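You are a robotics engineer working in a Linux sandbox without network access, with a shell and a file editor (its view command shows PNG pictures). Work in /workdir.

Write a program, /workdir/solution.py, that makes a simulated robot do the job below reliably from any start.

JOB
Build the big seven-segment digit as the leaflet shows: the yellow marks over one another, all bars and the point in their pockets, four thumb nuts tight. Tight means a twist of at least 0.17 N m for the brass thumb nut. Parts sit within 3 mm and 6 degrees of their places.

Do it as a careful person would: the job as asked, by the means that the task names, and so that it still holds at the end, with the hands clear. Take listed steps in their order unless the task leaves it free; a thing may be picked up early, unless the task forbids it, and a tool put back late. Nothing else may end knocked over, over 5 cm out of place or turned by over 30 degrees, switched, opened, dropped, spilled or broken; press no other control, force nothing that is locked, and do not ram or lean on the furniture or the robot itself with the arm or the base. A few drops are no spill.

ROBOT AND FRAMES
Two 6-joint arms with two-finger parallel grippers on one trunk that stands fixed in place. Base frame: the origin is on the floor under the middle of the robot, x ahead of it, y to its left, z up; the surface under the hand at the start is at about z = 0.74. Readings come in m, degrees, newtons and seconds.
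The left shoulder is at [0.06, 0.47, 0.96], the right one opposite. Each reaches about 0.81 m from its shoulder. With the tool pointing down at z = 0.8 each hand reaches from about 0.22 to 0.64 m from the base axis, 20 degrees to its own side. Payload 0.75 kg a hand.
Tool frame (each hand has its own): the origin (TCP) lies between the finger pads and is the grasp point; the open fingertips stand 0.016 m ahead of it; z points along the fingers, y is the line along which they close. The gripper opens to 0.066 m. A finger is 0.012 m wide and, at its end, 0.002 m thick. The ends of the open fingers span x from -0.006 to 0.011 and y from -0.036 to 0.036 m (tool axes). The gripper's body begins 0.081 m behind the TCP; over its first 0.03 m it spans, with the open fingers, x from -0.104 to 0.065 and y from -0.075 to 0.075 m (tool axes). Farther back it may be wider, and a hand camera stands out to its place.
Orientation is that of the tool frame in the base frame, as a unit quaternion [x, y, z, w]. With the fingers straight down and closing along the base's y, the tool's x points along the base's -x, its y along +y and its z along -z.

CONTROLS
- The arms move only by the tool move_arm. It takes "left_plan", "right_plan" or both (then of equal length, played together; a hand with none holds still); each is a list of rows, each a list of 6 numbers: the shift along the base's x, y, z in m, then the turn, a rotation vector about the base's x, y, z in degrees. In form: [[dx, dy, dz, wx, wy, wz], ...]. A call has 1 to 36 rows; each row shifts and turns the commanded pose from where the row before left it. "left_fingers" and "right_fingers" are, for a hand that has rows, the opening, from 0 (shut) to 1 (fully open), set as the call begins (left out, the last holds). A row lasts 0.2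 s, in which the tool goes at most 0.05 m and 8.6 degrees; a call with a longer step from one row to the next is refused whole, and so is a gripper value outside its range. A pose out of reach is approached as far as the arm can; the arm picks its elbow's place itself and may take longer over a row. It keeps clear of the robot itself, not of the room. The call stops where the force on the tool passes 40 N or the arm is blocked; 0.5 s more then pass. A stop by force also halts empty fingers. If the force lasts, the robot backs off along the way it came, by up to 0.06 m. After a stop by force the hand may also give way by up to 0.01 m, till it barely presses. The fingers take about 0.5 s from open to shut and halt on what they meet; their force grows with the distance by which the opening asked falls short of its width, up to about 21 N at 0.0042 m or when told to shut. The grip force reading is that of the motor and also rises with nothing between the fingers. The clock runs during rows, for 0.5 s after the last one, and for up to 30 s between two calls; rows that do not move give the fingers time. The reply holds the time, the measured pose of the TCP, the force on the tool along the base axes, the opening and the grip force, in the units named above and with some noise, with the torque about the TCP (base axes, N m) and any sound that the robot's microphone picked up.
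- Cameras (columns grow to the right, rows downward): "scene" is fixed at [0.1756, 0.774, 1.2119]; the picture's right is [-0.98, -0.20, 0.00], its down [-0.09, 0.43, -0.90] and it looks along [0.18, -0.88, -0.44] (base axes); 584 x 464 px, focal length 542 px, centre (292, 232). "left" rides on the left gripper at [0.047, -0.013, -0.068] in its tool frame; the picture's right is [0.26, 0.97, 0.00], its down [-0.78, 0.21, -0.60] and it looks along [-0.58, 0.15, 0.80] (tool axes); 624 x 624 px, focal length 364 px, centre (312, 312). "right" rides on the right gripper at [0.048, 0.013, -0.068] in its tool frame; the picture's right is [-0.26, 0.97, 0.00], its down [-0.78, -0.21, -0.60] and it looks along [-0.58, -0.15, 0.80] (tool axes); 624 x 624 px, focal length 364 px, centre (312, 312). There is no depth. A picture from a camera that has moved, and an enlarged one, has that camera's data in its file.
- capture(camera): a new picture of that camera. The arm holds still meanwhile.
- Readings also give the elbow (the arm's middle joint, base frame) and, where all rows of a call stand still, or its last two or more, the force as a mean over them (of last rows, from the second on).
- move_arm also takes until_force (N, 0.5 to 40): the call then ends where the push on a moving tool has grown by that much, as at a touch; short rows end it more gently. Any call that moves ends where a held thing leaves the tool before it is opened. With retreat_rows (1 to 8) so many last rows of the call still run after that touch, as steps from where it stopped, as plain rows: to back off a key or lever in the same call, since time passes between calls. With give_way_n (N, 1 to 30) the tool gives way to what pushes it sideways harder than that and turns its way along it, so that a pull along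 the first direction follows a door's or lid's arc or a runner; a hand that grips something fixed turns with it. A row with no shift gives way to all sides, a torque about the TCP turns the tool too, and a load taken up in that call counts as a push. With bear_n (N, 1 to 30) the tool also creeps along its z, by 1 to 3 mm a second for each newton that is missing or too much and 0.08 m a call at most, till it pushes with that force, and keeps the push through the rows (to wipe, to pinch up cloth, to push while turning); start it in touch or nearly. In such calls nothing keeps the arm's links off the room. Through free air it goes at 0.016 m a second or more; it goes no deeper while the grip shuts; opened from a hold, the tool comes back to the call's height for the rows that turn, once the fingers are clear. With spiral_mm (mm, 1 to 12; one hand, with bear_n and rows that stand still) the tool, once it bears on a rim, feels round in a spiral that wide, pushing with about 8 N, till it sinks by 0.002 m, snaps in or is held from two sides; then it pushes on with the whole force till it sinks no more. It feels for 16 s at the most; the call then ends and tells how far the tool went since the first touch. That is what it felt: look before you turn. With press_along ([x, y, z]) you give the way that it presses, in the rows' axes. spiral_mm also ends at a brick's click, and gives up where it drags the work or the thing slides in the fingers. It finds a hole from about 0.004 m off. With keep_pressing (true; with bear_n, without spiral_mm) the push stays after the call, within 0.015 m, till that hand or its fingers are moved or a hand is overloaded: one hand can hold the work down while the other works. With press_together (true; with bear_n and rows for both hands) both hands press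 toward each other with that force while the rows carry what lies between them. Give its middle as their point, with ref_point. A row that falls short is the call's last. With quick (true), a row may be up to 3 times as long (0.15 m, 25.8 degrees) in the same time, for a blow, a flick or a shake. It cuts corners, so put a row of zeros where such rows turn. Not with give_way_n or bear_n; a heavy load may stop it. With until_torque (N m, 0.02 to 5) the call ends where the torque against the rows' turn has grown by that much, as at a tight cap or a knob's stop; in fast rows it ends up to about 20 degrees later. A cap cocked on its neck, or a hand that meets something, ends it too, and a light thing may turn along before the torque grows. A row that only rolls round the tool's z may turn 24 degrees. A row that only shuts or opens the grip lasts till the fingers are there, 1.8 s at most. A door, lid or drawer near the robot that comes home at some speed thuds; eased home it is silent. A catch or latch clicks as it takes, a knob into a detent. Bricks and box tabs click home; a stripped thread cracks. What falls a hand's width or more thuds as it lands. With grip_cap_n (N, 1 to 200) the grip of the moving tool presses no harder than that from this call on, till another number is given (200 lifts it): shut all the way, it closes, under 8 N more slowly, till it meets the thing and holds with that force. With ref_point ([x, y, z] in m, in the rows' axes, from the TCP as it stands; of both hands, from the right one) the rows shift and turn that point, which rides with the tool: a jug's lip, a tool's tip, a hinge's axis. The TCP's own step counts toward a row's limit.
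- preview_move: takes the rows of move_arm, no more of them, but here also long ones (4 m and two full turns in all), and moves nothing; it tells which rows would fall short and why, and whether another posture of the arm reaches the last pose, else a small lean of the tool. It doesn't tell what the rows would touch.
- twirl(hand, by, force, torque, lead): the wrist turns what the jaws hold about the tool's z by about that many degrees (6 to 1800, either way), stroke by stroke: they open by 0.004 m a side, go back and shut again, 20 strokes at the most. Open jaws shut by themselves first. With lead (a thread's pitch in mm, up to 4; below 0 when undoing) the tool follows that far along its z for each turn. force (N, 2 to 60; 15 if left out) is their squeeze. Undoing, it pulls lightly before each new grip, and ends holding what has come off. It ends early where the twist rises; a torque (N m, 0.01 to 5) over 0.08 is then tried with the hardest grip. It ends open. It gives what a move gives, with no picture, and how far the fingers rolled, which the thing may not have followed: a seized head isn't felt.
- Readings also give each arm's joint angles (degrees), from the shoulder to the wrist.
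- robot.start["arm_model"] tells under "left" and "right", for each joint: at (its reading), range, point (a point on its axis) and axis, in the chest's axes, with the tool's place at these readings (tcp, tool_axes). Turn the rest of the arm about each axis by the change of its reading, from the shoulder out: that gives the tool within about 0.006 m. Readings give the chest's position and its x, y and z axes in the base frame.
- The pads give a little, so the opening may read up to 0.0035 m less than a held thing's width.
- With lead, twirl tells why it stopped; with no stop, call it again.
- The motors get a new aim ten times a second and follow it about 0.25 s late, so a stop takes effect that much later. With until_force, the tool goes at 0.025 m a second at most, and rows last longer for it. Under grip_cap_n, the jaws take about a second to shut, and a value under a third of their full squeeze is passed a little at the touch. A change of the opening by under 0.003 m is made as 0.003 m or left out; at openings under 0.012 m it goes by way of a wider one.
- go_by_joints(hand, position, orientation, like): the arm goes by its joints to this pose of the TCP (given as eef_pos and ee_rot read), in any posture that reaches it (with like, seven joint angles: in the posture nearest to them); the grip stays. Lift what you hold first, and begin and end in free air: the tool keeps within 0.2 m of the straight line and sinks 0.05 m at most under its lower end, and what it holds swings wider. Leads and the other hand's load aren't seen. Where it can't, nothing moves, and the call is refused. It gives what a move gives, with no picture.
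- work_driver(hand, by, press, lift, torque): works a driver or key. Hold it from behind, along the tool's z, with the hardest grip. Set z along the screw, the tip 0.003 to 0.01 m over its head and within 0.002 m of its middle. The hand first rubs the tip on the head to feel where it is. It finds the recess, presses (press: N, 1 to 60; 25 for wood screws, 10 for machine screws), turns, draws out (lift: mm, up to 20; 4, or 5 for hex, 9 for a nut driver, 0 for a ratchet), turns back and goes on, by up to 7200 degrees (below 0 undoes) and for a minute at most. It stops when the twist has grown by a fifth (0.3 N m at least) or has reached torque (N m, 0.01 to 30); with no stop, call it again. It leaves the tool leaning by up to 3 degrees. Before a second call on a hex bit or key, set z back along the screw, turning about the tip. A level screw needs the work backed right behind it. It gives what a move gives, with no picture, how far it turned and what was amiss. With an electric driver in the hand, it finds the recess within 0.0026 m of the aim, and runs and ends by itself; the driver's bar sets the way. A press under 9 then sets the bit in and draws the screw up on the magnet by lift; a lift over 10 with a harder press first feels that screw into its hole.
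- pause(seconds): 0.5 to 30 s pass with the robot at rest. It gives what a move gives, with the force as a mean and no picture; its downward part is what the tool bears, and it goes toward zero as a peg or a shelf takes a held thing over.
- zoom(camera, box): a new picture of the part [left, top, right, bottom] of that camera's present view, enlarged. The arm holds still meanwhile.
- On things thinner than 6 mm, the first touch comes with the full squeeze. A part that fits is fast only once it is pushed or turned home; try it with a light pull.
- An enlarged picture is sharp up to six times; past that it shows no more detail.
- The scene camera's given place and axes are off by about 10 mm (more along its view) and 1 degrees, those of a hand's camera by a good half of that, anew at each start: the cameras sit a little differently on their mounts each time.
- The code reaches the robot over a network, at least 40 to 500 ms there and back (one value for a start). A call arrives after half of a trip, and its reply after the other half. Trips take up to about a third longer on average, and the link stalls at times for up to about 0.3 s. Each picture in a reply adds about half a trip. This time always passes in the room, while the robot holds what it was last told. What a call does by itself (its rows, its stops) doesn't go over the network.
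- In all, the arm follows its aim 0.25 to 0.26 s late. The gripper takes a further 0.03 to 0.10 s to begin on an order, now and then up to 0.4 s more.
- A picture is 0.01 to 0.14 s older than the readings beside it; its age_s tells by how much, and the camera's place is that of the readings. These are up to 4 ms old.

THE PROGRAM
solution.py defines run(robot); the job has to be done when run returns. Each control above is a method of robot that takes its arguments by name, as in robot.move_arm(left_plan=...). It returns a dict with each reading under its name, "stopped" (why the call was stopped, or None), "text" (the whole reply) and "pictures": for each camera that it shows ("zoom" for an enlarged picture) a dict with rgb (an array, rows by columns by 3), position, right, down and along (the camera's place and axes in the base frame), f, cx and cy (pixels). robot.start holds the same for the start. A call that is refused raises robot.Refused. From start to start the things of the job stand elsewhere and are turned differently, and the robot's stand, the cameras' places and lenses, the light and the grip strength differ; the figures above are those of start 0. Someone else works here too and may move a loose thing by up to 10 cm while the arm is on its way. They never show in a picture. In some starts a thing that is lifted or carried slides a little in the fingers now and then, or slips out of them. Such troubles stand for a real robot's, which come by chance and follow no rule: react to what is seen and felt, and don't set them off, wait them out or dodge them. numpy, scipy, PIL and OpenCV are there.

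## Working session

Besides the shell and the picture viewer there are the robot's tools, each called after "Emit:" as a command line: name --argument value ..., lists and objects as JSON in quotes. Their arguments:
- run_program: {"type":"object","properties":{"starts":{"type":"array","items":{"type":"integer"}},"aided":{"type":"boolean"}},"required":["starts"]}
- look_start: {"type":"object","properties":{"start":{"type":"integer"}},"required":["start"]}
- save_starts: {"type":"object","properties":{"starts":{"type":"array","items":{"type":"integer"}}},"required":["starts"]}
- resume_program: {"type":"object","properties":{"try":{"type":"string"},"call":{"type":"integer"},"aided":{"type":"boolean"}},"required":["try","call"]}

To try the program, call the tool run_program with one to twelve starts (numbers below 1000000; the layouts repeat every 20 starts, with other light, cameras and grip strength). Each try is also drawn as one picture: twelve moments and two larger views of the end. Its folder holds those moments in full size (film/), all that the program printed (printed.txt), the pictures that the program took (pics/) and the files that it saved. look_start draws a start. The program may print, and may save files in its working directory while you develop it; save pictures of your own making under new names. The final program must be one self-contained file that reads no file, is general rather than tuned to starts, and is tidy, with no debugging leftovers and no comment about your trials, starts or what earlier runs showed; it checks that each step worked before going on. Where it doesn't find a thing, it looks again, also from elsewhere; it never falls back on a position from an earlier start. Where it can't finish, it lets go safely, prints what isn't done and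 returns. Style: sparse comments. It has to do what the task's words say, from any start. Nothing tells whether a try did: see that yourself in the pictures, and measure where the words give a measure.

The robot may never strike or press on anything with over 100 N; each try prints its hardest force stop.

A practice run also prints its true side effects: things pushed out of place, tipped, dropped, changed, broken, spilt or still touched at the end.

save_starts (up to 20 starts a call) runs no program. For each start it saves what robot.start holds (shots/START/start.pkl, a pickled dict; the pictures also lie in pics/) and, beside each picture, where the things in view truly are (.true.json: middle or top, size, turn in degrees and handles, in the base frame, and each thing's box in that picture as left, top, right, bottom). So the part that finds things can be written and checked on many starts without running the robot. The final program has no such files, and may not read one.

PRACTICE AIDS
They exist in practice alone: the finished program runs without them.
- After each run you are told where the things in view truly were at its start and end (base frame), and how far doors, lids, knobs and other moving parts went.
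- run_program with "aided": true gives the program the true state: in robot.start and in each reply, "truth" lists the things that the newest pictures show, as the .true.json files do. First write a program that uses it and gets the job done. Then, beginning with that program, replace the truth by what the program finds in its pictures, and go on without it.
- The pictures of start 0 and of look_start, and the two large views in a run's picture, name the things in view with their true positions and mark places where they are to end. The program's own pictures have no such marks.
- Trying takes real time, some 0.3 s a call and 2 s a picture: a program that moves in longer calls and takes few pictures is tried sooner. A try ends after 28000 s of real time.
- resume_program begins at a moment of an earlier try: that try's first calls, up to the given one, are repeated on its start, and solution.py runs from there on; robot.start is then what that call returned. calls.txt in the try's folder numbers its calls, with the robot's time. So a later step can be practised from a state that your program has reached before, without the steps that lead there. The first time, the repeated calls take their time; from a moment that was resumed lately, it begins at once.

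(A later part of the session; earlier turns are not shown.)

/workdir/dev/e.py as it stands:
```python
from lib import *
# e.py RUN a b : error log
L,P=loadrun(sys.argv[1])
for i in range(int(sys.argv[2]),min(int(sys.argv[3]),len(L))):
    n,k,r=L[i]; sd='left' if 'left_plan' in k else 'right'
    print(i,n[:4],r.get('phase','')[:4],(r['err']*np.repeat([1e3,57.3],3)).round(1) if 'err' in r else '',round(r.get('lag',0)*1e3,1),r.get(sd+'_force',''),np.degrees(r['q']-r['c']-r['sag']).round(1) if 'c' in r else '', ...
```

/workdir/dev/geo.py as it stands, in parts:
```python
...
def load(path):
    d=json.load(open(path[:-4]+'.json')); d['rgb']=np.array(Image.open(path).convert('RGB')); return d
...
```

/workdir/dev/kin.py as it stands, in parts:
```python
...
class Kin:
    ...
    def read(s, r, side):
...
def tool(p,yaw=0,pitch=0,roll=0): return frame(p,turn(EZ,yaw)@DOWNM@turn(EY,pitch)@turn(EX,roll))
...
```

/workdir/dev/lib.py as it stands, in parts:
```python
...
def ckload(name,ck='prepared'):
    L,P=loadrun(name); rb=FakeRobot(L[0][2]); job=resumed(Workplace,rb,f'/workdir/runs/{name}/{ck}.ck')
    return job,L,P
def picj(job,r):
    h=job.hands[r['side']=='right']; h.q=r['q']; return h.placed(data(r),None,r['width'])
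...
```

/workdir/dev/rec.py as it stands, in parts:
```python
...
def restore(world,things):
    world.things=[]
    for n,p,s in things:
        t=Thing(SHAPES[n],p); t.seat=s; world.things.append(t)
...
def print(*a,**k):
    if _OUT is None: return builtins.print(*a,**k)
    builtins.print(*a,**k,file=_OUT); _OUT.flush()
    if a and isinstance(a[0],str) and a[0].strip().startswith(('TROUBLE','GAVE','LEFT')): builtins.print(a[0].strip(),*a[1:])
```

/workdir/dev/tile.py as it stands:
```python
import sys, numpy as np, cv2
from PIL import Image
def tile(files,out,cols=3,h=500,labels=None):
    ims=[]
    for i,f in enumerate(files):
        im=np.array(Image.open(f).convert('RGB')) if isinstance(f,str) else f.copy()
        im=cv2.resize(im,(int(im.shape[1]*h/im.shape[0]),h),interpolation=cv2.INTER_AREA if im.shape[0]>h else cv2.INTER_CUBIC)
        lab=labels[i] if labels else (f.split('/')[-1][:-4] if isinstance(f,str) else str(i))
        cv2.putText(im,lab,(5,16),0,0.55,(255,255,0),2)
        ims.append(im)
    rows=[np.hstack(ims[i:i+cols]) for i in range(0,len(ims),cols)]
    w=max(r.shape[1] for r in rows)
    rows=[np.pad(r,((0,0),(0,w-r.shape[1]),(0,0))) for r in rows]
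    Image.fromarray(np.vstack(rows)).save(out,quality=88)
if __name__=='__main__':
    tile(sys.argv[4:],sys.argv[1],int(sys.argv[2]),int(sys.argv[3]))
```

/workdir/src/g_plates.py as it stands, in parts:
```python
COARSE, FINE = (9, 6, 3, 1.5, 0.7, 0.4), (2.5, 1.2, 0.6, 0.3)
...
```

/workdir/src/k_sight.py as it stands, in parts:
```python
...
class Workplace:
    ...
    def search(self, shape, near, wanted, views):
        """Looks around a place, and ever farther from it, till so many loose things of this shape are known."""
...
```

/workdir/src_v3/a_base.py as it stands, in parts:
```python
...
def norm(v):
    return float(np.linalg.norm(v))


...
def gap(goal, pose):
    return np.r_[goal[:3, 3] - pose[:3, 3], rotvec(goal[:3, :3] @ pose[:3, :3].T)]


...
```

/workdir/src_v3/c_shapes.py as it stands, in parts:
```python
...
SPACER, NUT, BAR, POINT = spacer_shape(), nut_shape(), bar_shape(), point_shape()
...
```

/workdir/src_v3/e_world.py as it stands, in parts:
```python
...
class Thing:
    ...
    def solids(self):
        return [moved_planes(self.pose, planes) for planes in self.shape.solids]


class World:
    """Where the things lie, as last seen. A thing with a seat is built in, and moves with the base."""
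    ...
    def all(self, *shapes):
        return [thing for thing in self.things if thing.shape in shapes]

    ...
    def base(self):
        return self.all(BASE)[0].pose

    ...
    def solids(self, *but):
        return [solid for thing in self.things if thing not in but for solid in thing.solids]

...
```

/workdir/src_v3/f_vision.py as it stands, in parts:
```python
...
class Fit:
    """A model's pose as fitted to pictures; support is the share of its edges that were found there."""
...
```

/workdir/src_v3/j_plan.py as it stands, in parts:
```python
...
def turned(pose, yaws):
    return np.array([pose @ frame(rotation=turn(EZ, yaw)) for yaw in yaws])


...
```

```bash
cd /workdir/dev; python3 e.py 033_start304 345 386 | cut -c1-150; sed -n 38,44p ../runs/033_start301/out.txt | cut -c1-400; sed -n 85,108p ../runs/033_start317/out.txt | cut -c1-330; sed -n 205,214p ../runs/033_start304/out.txt | cut -c1-330
```

```text
345 move   0.0 [0.2, -0.1, -5.5] [-0.1  0.9  0.9  0.  -0.4 -0.2] 
346 capt   0.0   
347 move   0.0 [1.1, 1.1, -1.0] [ 0.  -1.   0.5 -0.1 -0.3 -0.1] 
348 capt sink [  0.4   0.2 -58.6  -0.    0.2  -0.1] 0.0   
349 move sink [  1.3   1.4 -42.9   0.4  -0.1  -0.2] 0.0 [1.6, 1.4, -0.7] [ 0.  -0.8  0.3 -0.1 -0.2 -0.6] 
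350 move sink [  1.8   2.  -35.2   0.7  -0.4  -0.1] 0.0 [-4.0, -4.1, -1.1] [ 0.  -0.4  0.1 -0.1  0.4 -0.4] 
351 move sink [  1.2   0.9 -35.6   0.4  -0.3  -0. ] 0.0 [-2.3, -1.4, -2.1] [ 0.  -0.  -0.  -0.   0.4 -0.3] 
352 move touc [ -0.3  -0.2 -35.6   0.1   0.2  -0. ] 0.0 [3.3, 1.9, -1.8] [ 0.   0.   0.  -0.1 -0.1 -0.4] 
353 move touc [ -0.6  -0.8 -29.9   0.1   0.1  -0. ] 0.0 [4.3, 2.0, 4.6] [ 0.  -0.7  0.   0.  -0.2 -0.5] 
354 move touc [ -0.2  -0.1 -27.8   0.2   0.1  -0.1] 0.0 [1.8, 1.4, 2.8] [ 0.  -0.7  0.4 -0.  -0.4 -0.6] 
355 capt   0.0   
356 move   0.0 [0.6, 0.7, -5.4] [-0.   1.   1.5  0.1 -0.7 -0.4] 
357 move   0.0 [-8.0, -7.1, -2.3] [ 0.2 -0.6  1.   0.1 -0.4 -0.4] 
358 capt sink [  0.1   0.6 -53.9   0.1  -0.5   0.2] 0.0   
359 move sink [  1.    0.4 -40.4  -0.3  -0.4  -0.1] 0.0 [5.0, 3.5, -1.9] [-0.   0.1 -0.1  0.2 -0.1 -0.5] 
360 move sink [  1.7   1.5 -33.9   0.1  -0.6   0.1] 0.0 [-4.1, -5.5, 0.0] [ 0.  -0.5  0.4 -0.   0.  -0.2] 
361 move touc [ -0.2   0.  -34.5  -0.3  -0.1  -0. ] 0.0 [3.6, 1.0, -1.3] [-0.  -0.  -0.1  0.1  0.  -0.4] 
362 move touc [ -0.4   1.  -27.7  -0.2  -0.4   0. ] 0.0 [-3.1, -3.1, -0.7] [-0.1 -0.5  0.1  0.1 -0.  -0.5] 
363 capt sink [  0.2   1.1 -27.7  -0.2  -0.4   0.1] 0.0   
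364 move sink [  0.1   1.1 -23.   -0.1  -0.4  -0.1] 0.0 [-2.8, -2.8, -0.6] [-0.  -0.5  0.1 -0.1  0.1 -0.4] 
365 move touc [ -0.7   0.6 -19.8  -0.4  -0.2   0.1] 0.0 [5.6, 3.8, -3.1] [-0.   0.1  0.5 -0.1 -0.6 -0.4] 
366 move touc [  0.2   0.6 -15.1  -0.3  -0.4   0. ] 0.0 [-2.9, -2.6, -0.4] [ 0.  -0.7  0.3  0.  -0.1 -0.4] 
367 capt touc [  0.7   0.7 -15.1  -0.4  -0.5   0.1] 0.0   
368 move touc [ -0.4   0.9 -12.6  -0.4  -0.3   0.3] 0.0 [-1.0, -1.3, -1.1] [-0.  -0.8  0.2 -0.1 -0.1 -0.1] 
369 move held [-0.7  0.  -9.7 -0.4 -0.   0.1] 0.0 [-8.2, -8.3, 7.3] [-0.4 -1.4  0.1  0.3  0.4 -0.4] 
370 capt   0.0   
371 move   0.0 [3.9, 2.4, -6.6] [-0.1  1.7  0.4  0.2 -0.3 -0.2] 
372 move   0.0 [1.8, 0.4, -4.6] [-0.1  1.2  0.2 -0.1  0.3  0.4] 
373 capt sink [  4.    1.2 -51.9   7.2  -4.6  -1.1] 0.0   
374 move sink [  3.7   6.9 -44.9   2.6  -1.    0.2] 0.0 [7.4, 6.5, -3.7] [ 0.2  1.3 -0.1  0.1  0.  -0.6] 
375 move sink [  0.6  -0.1 -43.4   0.8  -0.1   0.1] 0.0 [0.9, 0.3, -0.5] [ 0.  -0.5  0.1  0.1 -0.1 -0.4] 
376 move sink [  1.3   0.4 -36.3   1.   -0.4  -0.1] 0.0 [-2.2, -1.4, -0.8] [-0.  -0.4  0.   0.1  0.2 -0.5] 
377 move touc [ -0.4  -0.4 -36.    0.8   0.1  -0. ] 0.0 [3.1, 3.6, -2.0] [ 0.  -0.   0.2 -0.  -0.3 -0.5] 
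378 move touc [  0.5   0.1 -32.7   1.   -0.2  -0.1] 1.0 [-1.1, -2.6, 5.8] [-0.  -1.   0.   0.   0.4 -0.4] 
379 move held [  0.3  -0.  -32.7   1.   -0.2  -0.2] 1.0 [-0.7, -4.4, 8.2] [-0.  -1.  -0.2  0.   0.6 -0.5] 
380 move touc [ -2.4   0.5 -33.    1.   -0.4  -0.1] 0.0 [2.0, 1.9, -3.1] [-0.   0.9  0.   0.   0.1 -0.4] 
381 move touc [ -0.8   2.4 -24.3   0.4  -0.4   0.1] 0.0 [7.3, 5.6, -3.8] [-0.2  1.2 -0.5 -0.   0.1 -0.4] 
382 capt   0.0   
383 move   0.0 [0.2, 0.8, -4.8] [ 0.   1.3  0.9  0.  -0.1 -0.3] 
384 move   0.0 [1.0, -0.9, -4.6] [-0.   1.2  1.  -0.1 -0.2  0. ] 
385 move   0.0 [-2.4, -1.9, -0.6] [ 0.  -0.3  0.2 -0.1  0.3 -0.2] 
  grip s0.77 n36 [0.1 -0.1 0.6 -0.8 1.9 -0.0] base s0.82 n156 [0.0 -0.0 -0.2 0.1 -0.0 -0.0] |in [-0.0 -0.3 -1.3 0.7 -0.4 0.2]  grip s0.84 n27 [0.6 0.1 -1.1 -0.0 0.0 0.0] off [0.5 0.1 -2.3 0.7 -0.5 0.2] sits s0.89 n53 [-0.7 -0.2 -0.6 -0.3 0.5 -0.1] checkpoint step5 call 699

nut [92.0, 48.0] c704 left final 0.1 tilt 0 7,8 pick s0.91 [0.2 0.4 0.2 0.1 0.6 -0.5] err [0.5 -0.6 0.6 -0.2 -0.3 -0.5] w23.8/33

TROUBLE the left arm stopped (stopped in row 23 (left hand): the held thing left the tool; the com c715 
base s0.85 n292 [-0.0 -0.1 0.1 0.0 -0.0 0.0] base s0.84 n95 [-0.1 0.4 0.8 0.0 0.0 0.1] sits s0.38 n34 [-1.6 2.2 4.6 -1.0 -2.4 -0.3] base s0.76 n175 [-0.1 -0.3 -0.6 -0.1 -0.1 0.0] sits s0.23 n24 [0.0 0.7 -6.1 -0.7 -1.3 0.8] 
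nut [92.0, 48.0] c728 left final 0.3 tilt 0 7,8 pick s0.97 [-0.1 -0.6 0.1 0.1 -0.1 0.2] err [0.6 -0.4 0.3 -0.1 -0.4 -0.2] w23.8/33
   2205 nut s0.54 [-0.4 -0.7  0.1] z54.8 [][-0.9 -0.3 -0.6 0.4 0.2 -0.1] tw 0.10 as 1.2 w22.1 [0.6 0.3 -0.4 -0.2 0.2 0.2] [-11.    7.4   4.9] [0.97 0.69] 
   2235 [0.9 1.4 -0.1 0.2 -0.2 0.0] tw -0.03 as 0.8 w23.1 [0.3 1.1 -0.3 -0.5 0.4 0.4] [-8.8  7.   3.7] [0.93 0.54] 
   2280 [-0.1 1.9 1.2 -0.2 -0.0 0.0] tw 0.03 as 0.5 w22.1 [-0.5 0.5 1.8 -0.2 0.6 0.2] [ 1.7 -3.  -0.2] [0.52 0.  ] 
   2325 [0.5 -1.7 -1.1 0.1 -0.0 -0.1] tw 0.18 as 4.2 w21.1 [-1.3 0.1 0.7 -0.3 0.4 0.1] [-2.4  1.2  0.7] [0.85 0.54] 
   2370 nut s0.32 [-2.8  3.6 -0.3] z54.4 [][-0.7 -1.8 0.4 0.0 0.1 -0.0] tw 0.09 as 5.0 w21.1 [-1.0 -0.2 1.6 -0.3 0.5 0.1] [-4.8  3.   0.2] [0.96 0.84] 
   2400 nut s0.26 [-0.3  2.4  0.4] z55.1 [][-0.2 2.0 -1.2 0.3 0.0 0.1] tw 0.08 as 5.1 w21.1 [-1.4 -0.3 0.1 -0.2 0.5 0.2] [-1.  -0.9  0.3] [0.88 0.58] nut s0.21 [ 2.   0.5 -0.4] z54.3 firm 3
base s0.52 n44 [1.9 1.0 -1.5 0.1 0.5 0.6] 
nut [92.0, -48.0] c864 left relay 4.2 tilt 0 0,0 pick s0.96 [0.3 -0.1 0.4 0.1 0.1 -0.1] err [0.8 -0.6 -0.5 -0.5 -0.5 0.1] w23.8/30
  grip s0.96 n84 [-0.2 0.0 0.2 -0.5 -0.6 0.2] in [-1.2 0.8 -0.9 -0.1 -0.1 0.1]  grip s0.99 n87 [0.2 -0.1 -0.3 0.1 -0.0 0.0] off [-1.3 1.0 -1.1 -0.1 0.0 0.1] 
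nut [92.0, -48.0] c888 right final 1.5 tilt 0 23,23 pick s0.94 [0.1 -0.0 0.1 -0.1 -0.1 -0.1] err [0.0 0.7 0.4 0.2 -0.1 -0.2] w22.4/29
  grip s0.97 n78 [-1.5 0.3 0.8 0.7 -0.4 0.9] base s0.24 n22 [-1.5 -1.2 -1.1 -0.3 0.4 1.4] 
TROUBLE the base has moved c905 
  grip s0.97 n76 [0.2 0.1 -0.1 -0.1 0.3 0.6] in [0.6 0.2 -0.0 0.3 -0.2 0.7]  grip s1.00 n80 [0.1 0.0 -0.3 0.2 -0.3 0.3] off [0.7 0.2 -0.3 0.3 0.0 1.1] 
nut [92.0, -48.0] c919 right final 1.4 tilt 0 23,23 pick s0.97 [-0.4 -0.0 -0.1 -0.1 0.2 -0.2] err [0.2 -0.4 0.8 -0.1 0.0 -0.3] w23.8/29
  grip s0.96 n89 [0.1 0.1 0.1 0.3 -0.2 0.1] base s0.38 n32 [-1.8 -3.0 -1.2 -0.4 0.4 2.8] 
TROUBLE the base has moved c934 
  grip s0.96 n89 [0.1 0.1 -0.1 -0.3 0.3 0.1] in [0.6 -0.2 -0.0 0.1 -0.6 0.3]  grip s0.94 n89 [0.2 0.0 -0.3 0.1 0.2 -0.1] off [0.9 -0.2 -0.2 0.2 -0.8 0.1] 
nut [92.0, -48.0] c948 right final 1.6 tilt 0 23,23 pick s0.96 [-0.0 -0.6 0.1 0.3 -0.1 -0.3] err [0.1 0.1 -0.7 0.3 0.2 0.1] w23.1/29
  grip s0.94 n79 [0.3 0.0 -0.2 0.5 0.2 0.1] base s0.29 n26 [-0.3 2.4 1.7 0.3 -0.2 -0.8] 
TROUBLE the base has moved c961 

nut [92.0, -48.0] c974 right final 1.9 tilt 0 30,30 pick s1.00 [-0.1 0.0 0.5 0.3 0.0 -0.4] err [0.3 -0.2 -0.6 -0.3 -0.3 0.4] w22.8/29
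  grip s0.94 n66 [-0.1 -0.1 0.7 -0.3 0.9 1.6] base s0.70 n58 [-3.4 1.1 -0.4 -0.1 0.1 3.8] |in [-0.4 0.1 -0.0 -0.1 0.2 0.0]  grip s1.00 n70 [0.2 0.1 -0.4 -0.3 -0.0 1.4] off [-0.4 0.2 -0.5 -0.5 0.2 1.4] sits s1.00 n90 [0.5 0.1 1.7 0.2 -1.1 -3.6] 
strokes right -30.0 90 38 c1002 [482.5 -28.5] 3.8
   2205 nut s0.95 [-0.2 -0.1  0. ] z55.2 [(-124.0, 0.811)][-1.2 0.9 -2.7 0.2 0.1 -0.1] tw 0.38 as 0.7 w22.4 [-1.0 1.5 -2.4 0.4 0.1 -0.9] [-0.3 -1.   1.6] [0.64 0.36] 
   2235 nut s0.92 [-0.1 -0.   0.4] z55.5 [(-125.0, 0.811)][-1.8 1.4 -2.9 0.3 0.3 -0.2] tw 0.34 as 0.6 w22.4 [-0.7 1.2 1.0 0.1 -0.1 -0.7] [ 2.3 -3.2  0.5] [0.64 0.36] nut s0.86 [0.3 0.2 0.2] z55.5 firm 3
base s0.85 n88 [-0.2 0.5 0.3 0.0 0.1 0.1] 
nut [-92.0, -48.0] c1364 left final 1.0 tilt 14 8,22 pick s0.60 [0.3 -0.4 1.4 -2.8 -6.4 -0.9] err [0.9 -0.5 -0.5 -0.4 -0.5 -0.8] w22.1/27
  grip s0.82 n63 [-3.7 -0.1 -1.0 -0.6 -9.5 0.7] base s0.76 n73 [-0.3 -0.3 -0.1 0.0 -0.0 0.2] 
TROUBLE the nut has slid too far in the fingers c1377 
  grip s0.97 n75 [-0.3 0.4 2.3 -0.1 0.8 1.7] in [-1.3 0.8 -0.6 -0.4 0.1 -0.6]  grip s0.92 n71 [0.2 -0.1 0.1 0.7 0.7 1.3] off [-1.2 0.6 -0.5 -1.1 -0.2 0.9] 
nut [-92.0, -48.0] c1394 left final 1.9 tilt 0 23,22 pick s1.00 [0.1 -0.3 0.8 -0.4 -0.2 -0.2] err [-0.3 0.0 0.3 -0.2 0.2 -0.5] w22.4/27
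  grip s0.87 n62 [0.5 0.3 1.1 -0.8 -0.6 -1.0] base s0.87 n45 [0.4 -0.0 -0.0 -0.1 -0.1 -0.0] |in [0.3 0.1 -0.9 0.9 0.3 -0.2]  grip s0.97 n63 [0.6 -0.1 -0.1 0.5 0.1 -1.5] off [-0.2 0.4 -1.3 1.1 0.3 -1.7] sits s1.00 n76 [0.5 0.3 1.6 -0.6 0.6 -6.5] 
strokes right 0.0 300 142 c1426 [494.5 -37.8] 1.7
```

```bash
cd /workdir/runs; python3 - <<'E'
import re,glob,collections
D=collections.defaultdict(list)
for d in sorted(glob.glob('033_*')):
    t=open(d+'/out.txt').read()
    for m in re.finditer(r'\n(spacer|lamp board|reflector|bar|point|nut) \[.*? (final|relay) (.*?)(?=\n(?:spacer|lamp board|reflector|bar|point|nut|strokes) |\Z)',t,re.S):
        ins=re.findall(r'in \[(\S+) (\S+) (\S+) ',m.group(3))
        D[m.group(1),m.group(2)]+=[-float(x[2]) for x in ins]
import numpy as np
for k,v in D.items(): print(k,len(v),np.percentile(v,[0,10,50,90,100]).round(1),sorted(x for x in v if x>2.5))
E
```

```text
('spacer', 'final') 44 [0.1 0.4 1.  1.4 2.3] []
('lamp board', 'final') 11 [-0.1  0.2  0.8  1.2  1.2] []
('reflector', 'final') 13 [-0.3 -0.1  0.6  1.3  9.7] [9.7]
('bar', 'final') 77 [-0.5  0.2  0.8  1.2  2.5] []
('point', 'final') 12 [-1.1  0.1  0.6  1.3  1.3] []
('nut', 'final') 47 [-1.  -0.3  0.4  1.   1.3] []
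('spacer', 'relay') 18 [-0.2  0.2  0.8  1.3  1.5] []
('nut', 'relay') 15 [0.2 0.3 0.7 1.1 1.2] []
('lamp board', 'relay') 2 [-0.1 -0.   0.2  0.4  0.5] []
```

```bash
cd /workdir/dev; cat lib.py | head -90; cat > t_ns2.py <<'E'
from lib import *
ims=[]
for n in sys.argv[1:]:
    job,L,P=ckload('033_start'+n,'step5'); c0=pickle.load(open(f'../runs/033_start{n}/step5.ck','rb'))['call']
    for i in range(c0,len(L)):
        r=L[i][2]
        if L[i][0]!='capture' or 'things' not in r or abs(r['width']-.04)>.003 or r['held']: continue
        p=picj(job,r); W=World(); restore(W,r['things']); nuts=[t for t in W.all(NUT) if t.seat is not None]
        if not nuts: continue
        nut=min(nuts,key=lambda t:norm(t.middle-p.tool[:3,3]))
        def bf(l,re): return max((Fit(NUT,[p],g,(l,l,1,.3,.3,8),re,W.solids(nut)) for g in turned(nut.pose,(0,10,20))),key=lambda f:f.support)
        f=bf(1,FINE)
        if f.support<.6:
            g=bf(4,COARSE[1:]+FINE[-1:]); h=bf(4,COARSE[2:]+FINE[-1:])
            print(n,i,*[f'{x.support:.2f} {(gap(x.pose,nut.pose)[:3]*1e3).round(1)}' for x in (f,g,h)])
E
time python3 t_ns2.py 304 307 310 312 315 317 319
```

```text
import glob,pickle,json,sys,time,os
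for _f in sorted(glob.glob('/workdir/src/*.py')): exec(compile(open(_f).read(),_f,'exec'))
exec(open('/workdir/dev/rec.py').read())
LOG.append(('',{},{}))
from PIL import Image
from tile import tile
np.set_printoptions(suppress=True,linewidth=220,precision=2)
class FakeRobot:
    def __init__(s,start):
        s.start=start
        for p in start['pictures'].values(): p.setdefault('rgb',np.zeros((624,624,3),'u1')+np.array([22,19,14],'u1'))
def loadrun(name):
    """log entries with rgb attached (lazy path)"""
    d=f'/workdir/runs/{name}'; L=pickle.load(open(d+'/log.pkl','rb'))
    F=[f for f in sorted(glob.glob(d+'/pics/*.png'),key=lambda f:int(os.path.basename(f).split('_')[0])) if not os.path.basename(f).startswith('000_')]
    P=[r for n,k,r in L[1:] if r['pictures']]
    for f,r in zip(F[::-1],P[::-1]): r["file"]=f
    return L,P
def data(r):
    d=dict(list(r['pictures'].values())[0]); d['rgb']=np.array(Image.open(r['file']).convert('RGB')); return d
def overlay(pic,items,gain=1.2,fingers=None,im=None):
    im=np.clip(pic.rgb*gain,0,255).astype('u1') if im is None else im
    for shape,pose,*col in items:
        c,o=visible_edges(shape,pose,pic)
        for u in pic.project(apply(pose,shape.points[c])): cv2.circle(im,(int(u[0]*16),int(u[1]*16)),14,col[0] if col else (255,0,255),-1,cv2.LINE_AA,4)
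    return im
def picof(a,r):
    d=data(r); q=a.refined(r['q'],camera_pose(d)@inv(a.nominal_mount),2e-4)
    return a.placed(d,q,r['width'])
def calib_run(name,verbose=True):
    L,P=loadrun(name); rb=FakeRobot(L[0][2]); A={s:Hand(rb,s,World()) for s in ('left','right')}; plates={}; out=[]
    for side,a in A.items():
        pics=[picof(a,r) for r in P if r.get('tag')=='cal' and r['side']==side]
        S=[]
        for p in pics:
            for sh,f in plates_in(p,(BASE,BOARD,REFLECTOR)).items(): S.append(Sighting(p,f)); plates.setdefault(sh,f.pose)
        m=calibrate(a,S,plates,side=='right',False); n0=len(S)
        for reaches in (COARSE[1:],FINE):
            pics=[a.placed(p.data,p.q,.066) for p in pics]; S=[]; F=[]
            for p in pics:
                for sh,g in plates.items():
                    f=Fit(sh,[p],g,(5,5,5,1.5,1.5,1.5),reaches)
                    if f.support>.6 and f.matches>70: S.append(Sighting(p,f)); F.append((p,f))
            m2=calibrate(a,S,plates,side=='right',True)
        out+=[(a.placed(p.data,p.q,.066),f.shape) for p,f in F]
        if verbose: print(name[9:],side[0],n0,len(S),'mis',np.median(m).round(1),m.max().round(1),'|',np.median(m2).round(1),m2.max().round(1),'off',np.degrees(a.offset),'cam',gap(a.mount,a.nominal_mount)*np.repeat([1000,57.3],3),'sh',a.shift*1000)
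    if verbose: print('    ',*[(sh.name[:4],(p[:3,3]*1000).round(1).tolist(),np.degrees(rotvec(p)).round(2).tolist()) for sh,p in plates.items()])
    return A,plates,P,out
RUNS=[os.path.basename(f) for f in sorted(glob.glob('/workdir/runs/012*'))]

def cal_cached(name):
    f=f'/workdir/runs/{name}/cal.pkl'
    if not os.path.exists(f):
        A,plates,P,out=calib_run(name); pickle.dump(({s:(a.offset,a.mount,a.shift) for s,a in A.items()},{s.name:p for s,p in plates.items()}),open(f,'wb'))
    c,pl=pickle.load(open(f,'rb')); L,P=loadrun(name); rb=FakeRobot(L[0][2]); A={s:Hand(rb,s,World()) for s in c}
    for s in c: A[s].offset,A[s].mount,A[s].shift=c[s]
    return A,{s:pl[s.name] for s in (BASE,BOARD,REFLECTOR)},P,L
def drawhull(im,pic,pts,col=(0,255,255)):
    l=pic.local(pts); H=ConvexHull(pts); E=[]
    for a,b in itertools.combinations(range(len(pts)),2):
        for t in np.linspace(0,1,12): E.append(pts[a]+(pts[b]-pts[a])*t)
    E=np.array(E); E=E[pic.local(E)[:,2]>.004]; u=np.clip(pic.project(E),-3000,3000)
    cv2.polylines(im,[(cv2.convexHull(u.astype('f4'))*16).astype('i4')],True,col,1,cv2.LINE_AA,4)
KIND={'white spacer':SPACER,'brass thumb nut':NUT,'red segment bar':BAR,'red decimal point':POINT}
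BASES={0:(.385,-.08),2:(.385,-.08),1:(.385,.02),13:(.385,.02),8:(.385,-.03),5:(.435,-.13),7:(.435,-.03),9:(.435,-.03),16:(.435,-.03),11:(.435,.02),18:(.435,.02),3:(.485,-.03),4:(.485,-.03),6:(.485,-.03),14:(.485,-.03),17:(.485,-.03),12:(.485,-.08),15:(.485,-.08),19:(.485,-.08),10:(.535,-.08)}
def truth_parts(L,name,base):
    b=BASES[int(name.split('start')[1])%20]; M=base@inv(frame((*b,.749))); out=[]
    for n,k,r in L:
        for t in r.get('truth',[]):
            if t['name'] in KIND:
                p=apply(M,t['centre'])
                if not any(norm(p-o[1])<.004 for o in out): out.append((KIND[t['name']],p,t['tilt'],t['yaw']))
    return out
def world_of(plates):
    W=World(); W.things=[Thing(s,p) for s,p in plates.items()]; W.all(BASE)[0].seat=np.eye(4); return W
def ckload(name,ck='prepared'):
    L,P=loadrun(name); rb=FakeRobot(L[0][2]); job=resumed(Workplace,rb,f'/workdir/runs/{name}/{ck}.ck')
    return job,L,P
def picj(job,r):
    h=job.hands[r['side']=='right']; h.q=r['q']; return h.placed(data(r),None,r['width'])
def errs(L,a,b):
    for i in range(a,min(b,len(L))):
        n,k,r=L[i]; sd='left' if 'left_plan' in k else 'right'
        print(i,n[:4],(r['err']*np.repeat([1e3,57.3],3)).round(1) if 'err' in r else '',round(r.get('lag',0)*1e3,1),r.get(sd+'_force',''),r.get('stopped') or '')
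def heldov(job,r,gain=1.3):
    p=picj(job,r); it=[(SHAPES[n],T) for n,T,s in r['things'] if not r['held'] or n!=r['held'][0] or s is not None]
    if r['held']: it.append((SHAPES[r['held'][0]],p.tool@r['held'][1],(0,255,255)))
    return overlay(p,it,gain)
304 847 0.59 [-0.2 -0.6  0.1] 0.59 [-0.1 -0.6  0. ] 0.60 [ 0.2 -0.6 -0.1]
312 754 0.60 [ 0.7  0.2 -0. ] 0.61 [ 0.6  0.3 -0. ] 0.62 [ 0.6  0.3 -0. ]
312 848 0.57 [ 1.   0.9 -0.1] 0.58 [ 1.3  1.3 -0.2] 0.58 [ 1.1  1.1 -0.2]
312 920 0.60 [1.6 1.2 0.3] 0.48 [ 9.9 12.1 -3.4] 0.45 [ 9.3 11.6 -3.3]
312 934 0.58 [1.  0.8 0.3] 0.58 [1.  0.9 0.3] 0.59 [1.2 1.  0.3]
312 941 0.59 [0.6 0.3 0. ] 0.58 [ 0.7  0.4 -0. ] 0.57 [ 1.2  0.4 -0. ]
312 945 0.60 [ 0.2 -3.9  0.1] 0.43 [ 6.8  5.6 -3.5] 0.62 [-0.  -4.3  0.1]
315 856 0.59 [-0.1  0.2  0. ] 0.59 [-0.2  0.   0.1] 0.60 [-0.1  0.3  0. ]
315 867 0.58 [ 0.2  1.6 -0.3] 0.55 [ 0.5  2.4 -0.7] 0.61 [0.1 0.4 0.1]
317 736 0.57 [ 0.5 -0.1  0.2] 0.55 [1.6 0.2 0.1] 0.55 [1.2 0.1 0.1]
317 746 0.55 [ 0.1  0.1 -0.1] 0.55 [ 0.   0.5 -0.1] 0.55 [-0.3  0.4 -0. ]
317 756 0.60 [ 0.2  0.2 -0.1] 0.58 [ 1.1  0.6 -0.2] 0.59 [ 0.4  0.2 -0.1]
317 766 0.56 [-0.   0.4  0.5] 0.39 [ 5.2  1.1 -0.8] 0.45 [1.8 0.1 0. ]
317 776 0.57 [-0.1  0.2 -0.4] 0.54 [ 0.8  0.6 -0.6] 0.59 [-0.1  0.2 -0.5]
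317 786 0.55 [0.6 0.5 0. ] 0.55 [-0.4  0.4  0.1] 0.56 [-0.8  0.2  0.2]
317 806 0.52 [-0.8 -0.2  0.3] 0.55 [-0.3 -0.4  0.3] 0.54 [0.8 0.  0.1]
317 819 0.58 [-0.9  1.1  0. ] 0.57 [ 0.3  1.4 -0.1] 0.56 [ 1.4  1.5 -0.3]
317 830 0.58 [ 1.   0.3 -0.4] 0.59 [ 1.8  0.1 -0.5] 0.58 [ 2.2  0.2 -0.6]
317 834 0.57 [ 0.7 -0.3 -0. ] 0.58 [ 0.8 -0.3 -0.1] 0.59 [ 0.8 -0.5 -0.1]
317 838 0.54 [-0.4 -0.7  0.1] 0.53 [-0.4 -0.7  0. ] 0.54 [-0.2 -1.   0. ]
317 851 0.32 [-2.8  3.6 -0.3] 0.32 [ 1.3  3.8 -2.4] 0.30 [-10.9   4.3   1.5]
317 855 0.26 [-0.3  2.4  0.4] 0.63 [-5.7  7.5  0.1] 0.32 [-11.5   6.    1.8]
317 860 0.21 [ 2.   0.5 -0.4] 0.85 [-5.8  8.5  0.3] 0.22 [ 2.2  1.5 -0.2]
real	0m33.418s
user	0m31.394s
sys	0m0.937s
```

```bash
cd /workdir/runs; python3 - <<'E'
import re,glob
for d in sorted(glob.glob('033_*')):
    t=open(d+'/out.txt').read()
    o=[]
    for b in t.split('\nstrokes ')[1:]:
        b=re.split(r'firm \d|TROUBLE',b)[0]
        s=[float(x) for x in re.findall(r'\n\s+\d+ nut s(\S+)',b)]
        first=re.search(r'nut s(\S+)',b); base=re.search(r'base s(\S+) n(\d+)',b)
        if s: o.append(f"{b.split()[1]}: b{base.group(1)}/{base.group(2)} {first.group(1)} {min(s):.2f}-{max(s):.2f}")
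    print(d[-3:],' | '.join(o))
    print('     end base',re.findall(r'firm \d\nbase s(\S+ n\d+)',t))
E
```

```text
301 0.0: b0.87/41 0.89 0.87-0.96 | -15.0: b0.77/33 0.90 0.89-0.97 | 0.0: b0.84/100 0.88 0.90-1.00 | 0.0: b0.93/61 0.96 0.90-0.96
     end base ['0.69 n33', '0.86 n35', '0.86 n100', '0.93 n68']
302 -15.0: b0.93/38 0.89 0.90-0.95 | 0.0: b0.85/56 0.90 0.82-0.98 | 0.0: b0.84/102 0.99 0.88-0.97 | 0.0: b0.81/91 0.94 0.87-0.95
     end base ['0.97 n37', '0.86 n46', '0.75 n109', '0.82 n93']
303 
     end base []
304 -37.5: b0.86/69 0.86 0.59-0.70 | -30.0: b0.82/37 0.86 0.87-0.91 | -30.0: b0.89/35 0.91 0.82-0.90 | 0.0: b0.80/85 0.87 0.88-0.95 | 0.0: b0.86/124 0.93 0.90-0.96
     end base ['0.77 n68', '0.88 n34', '0.85 n88', '0.82 n120']
305 -22.5: b0.89/33 0.88 0.87-0.90 | 0.0: b0.97/39 0.87 0.79-0.94 | 0.0: b0.93/103 0.91 0.86-0.95 | 0.0: b0.84/109 0.94 0.90-0.95
     end base ['0.98 n31', '0.95 n39', '0.93 n107', '0.84 n109']
307 -30.0: b0.91/52 0.90 0.79-0.89 | -30.0: b1.00/23 0.84 0.90-0.92 | -7.5: b0.76/39 0.88 0.84-0.95 | 0.0: b0.81/86 0.96 0.85-0.98 | 0.0: b0.81/108 0.89 0.88-0.97
     end base ['1.00 n19', '0.93 n52', '0.86 n90', '0.89 n106']
308 -22.5: b0.77/38 0.91 0.88-0.93 | 0.0: b0.95/46 0.90 0.83-0.97 | 0.0: b0.95/81 0.94 0.86-0.94 | 0.0: b0.87/120 0.94 0.88-0.97
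     end base ['0.78 n49', '0.96 n38', '0.85 n83', '0.89 n97']
310 -45.0: b0.87/35 0.86 0.62-0.70 | -37.5: b0.85/48 0.85 0.65-0.72 | 0.0: b0.82/134 0.97 0.87-0.96 | 0.0: b0.89/148 0.94 0.87-0.93
     end base ['0.65 n21', '0.87 n40', '0.83 n133', '0.90 n129']
312 -37.5: b0.86/34 0.84 0.57-0.66 | -45.0: b0.87/24 0.82 0.58-0.60 | -30.0: b0.80/52 0.89 0.70-0.85 | 0.0: b0.76/88 0.90 0.89-0.94 | 0.0: b0.76/100 0.92 0.90-0.96
     end base ['0.74 n21', '0.84 n40', '0.78 n93', '0.72 n100']
315 -45.0: b0.90/37 0.72 0.58-0.67 | -30.0: b0.80/52 0.92 0.79-0.89 | 0.0: b0.88/100 0.92 0.88-0.95 | 0.0: b0.86/114 0.92 0.90-0.95
     end base ['0.91 n27', '0.84 n41', '0.84 n100', '0.89 n121']
317 -45.0: b0.85/76 0.66 0.26-0.60 | -30.0: b0.86/45 0.88 0.85-0.93 | 0.0: b0.83/97 0.94 0.90-0.95 | 0.0: b0.86/106 0.92 0.87-0.95
     end base ['0.52 n44', '0.87 n42', '0.82 n98', '0.92 n114']
319 -37.5: b0.92/36 0.89 0.66-0.79 | -37.5: b0.90/26 0.92 0.67-0.76 | -22.5: b0.91/57 0.90 0.90-0.95 | 0.0: b0.94/100 0.94 0.89-0.98 | 0.0: b0.91/112 0.94 0.90-0.97
     end base ['0.90 n26', '0.95 n52', '0.94 n106', '0.86 n109']
```

```bash
cd /workdir/runs; python3 - <<'E'
import re,glob,pickle,numpy as np
for d in sorted(glob.glob('033_*')):
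    try: L=pickle.load(open(d+'/log.pkl','rb')); t=open(d+'/out.txt').read(); ck=[pickle.load(open(f'{d}/step{k}.ck','rb')) for k in (0,3,5)]
    except Exception as e: continue
    def base(things): 
        P=[p for n,p,s in things if n=='base'][0]; return np.array([P[0,3]*1e3,P[1,3]*1e3,np.degrees(np.arctan2(P[1,0],P[0,0]))])
    b0=base(ck[0]['things']); last=[r['things'] for n,k,r in L if 'things' in r][-1]
    S=[(m.group(1),np.array([float(x) for x in m.group(2).split()+[m.group(3)]])) for m in re.finditer(r'strokes \w+ (\S+) .*?\[(.*?)\] (\S+)',t)]
    f=lambda b:'(%.0f,%.0f,%.1f)'%tuple(b-b0)
    print(d[-3:],f(base(ck[1]['things'])),f(base(ck[2]['things'])),'|',' '.join(f(b)+' '+p for p,b in S),f(base(last)))
E
```

```text
301 (0,-1,0.2) (0,-1,-0.0) | (-0,-1,-0.1) 0.0 (0,-1,0.3) -15.0 (3,-0,1.0) 0.0 (4,-0,0.9) 0.0 (3,-0,0.9)
302 (0,0,0.2) (1,1,-0.0) | (0,1,-0.0) -15.0 (2,2,0.5) 0.0 (1,1,-0.6) 0.0 (0,1,-0.6) 0.0 (0,1,-0.9)
304 (-1,0,0.2) (-0,-1,0.0) | (-0,-0,-0.0) -37.5 (1,-3,-2.0) -30.0 (8,1,2.2) -30.0 (9,2,2.2) 0.0 (10,0,2.7) 0.0 (10,1,2.1)
305 (0,-0,0.2) (0,0,-0.1) | (-0,0,-0.2) -22.5 (0,-0,-0.2) 0.0 (-1,-1,-0.6) 0.0 (-1,0,-0.5) 0.0 (-1,0,-0.6)
307 (0,0,0.2) (0,-2,0.1) | (-1,0,0.0) -30.0 (5,-8,-4.4) -37.5 (8,-13,-8.0) -30.0 (10,-16,-8.0) -7.5 (11,-14,-8.4) 0.0 (11,-13,-8.5) 0.0 (10,-12,-8.8)
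308 (-1,-0,0.2) (0,1,0.0) | (0,1,0.0) -22.5 (2,-2,-1.7) 0.0 (1,-3,-2.3) 0.0 (1,-5,-2.0) 0.0 (0,-3,-2.0)
310 (-1,-0,0.2) (1,-1,0.1) | (-1,-1,0.1) -45.0 (3,1,0.3) -37.5 (4,2,0.6) 0.0 (2,1,1.1) 0.0 (4,1,1.1)
312 (-0,1,0.1) (1,0,0.1) | (1,-0,0.0) -37.5 (7,2,-1.1) -45.0 (12,0,-2.9) -30.0 (14,1,-1.8) 0.0 (14,1,-1.7) 0.0 (14,2,-2.0)
315 (-1,-0,-0.3) (-0,-0,-0.1) | (1,-0,-0.1) -45.0 (4,2,0.4) -30.0 (3,2,0.3) 0.0 (2,2,0.4) 0.0 (3,1,0.4)
317 (1,-1,0.2) (0,-1,0.3) | (0,-1,0.3) -45.0 (-1,3,4.2) -30.0 (0,3,3.3) 0.0 (0,3,3.2) 0.0 (-0,4,2.9)
319 (-1,-0,-0.1) (-1,-0,0.0) | (2,1,0.0) -37.5 (3,2,-0.2) -37.5 (4,3,-0.3) -22.5 (4,2,-0.9) 0.0 (3,3,-1.2) 0.0 (4,3,-1.4)
```

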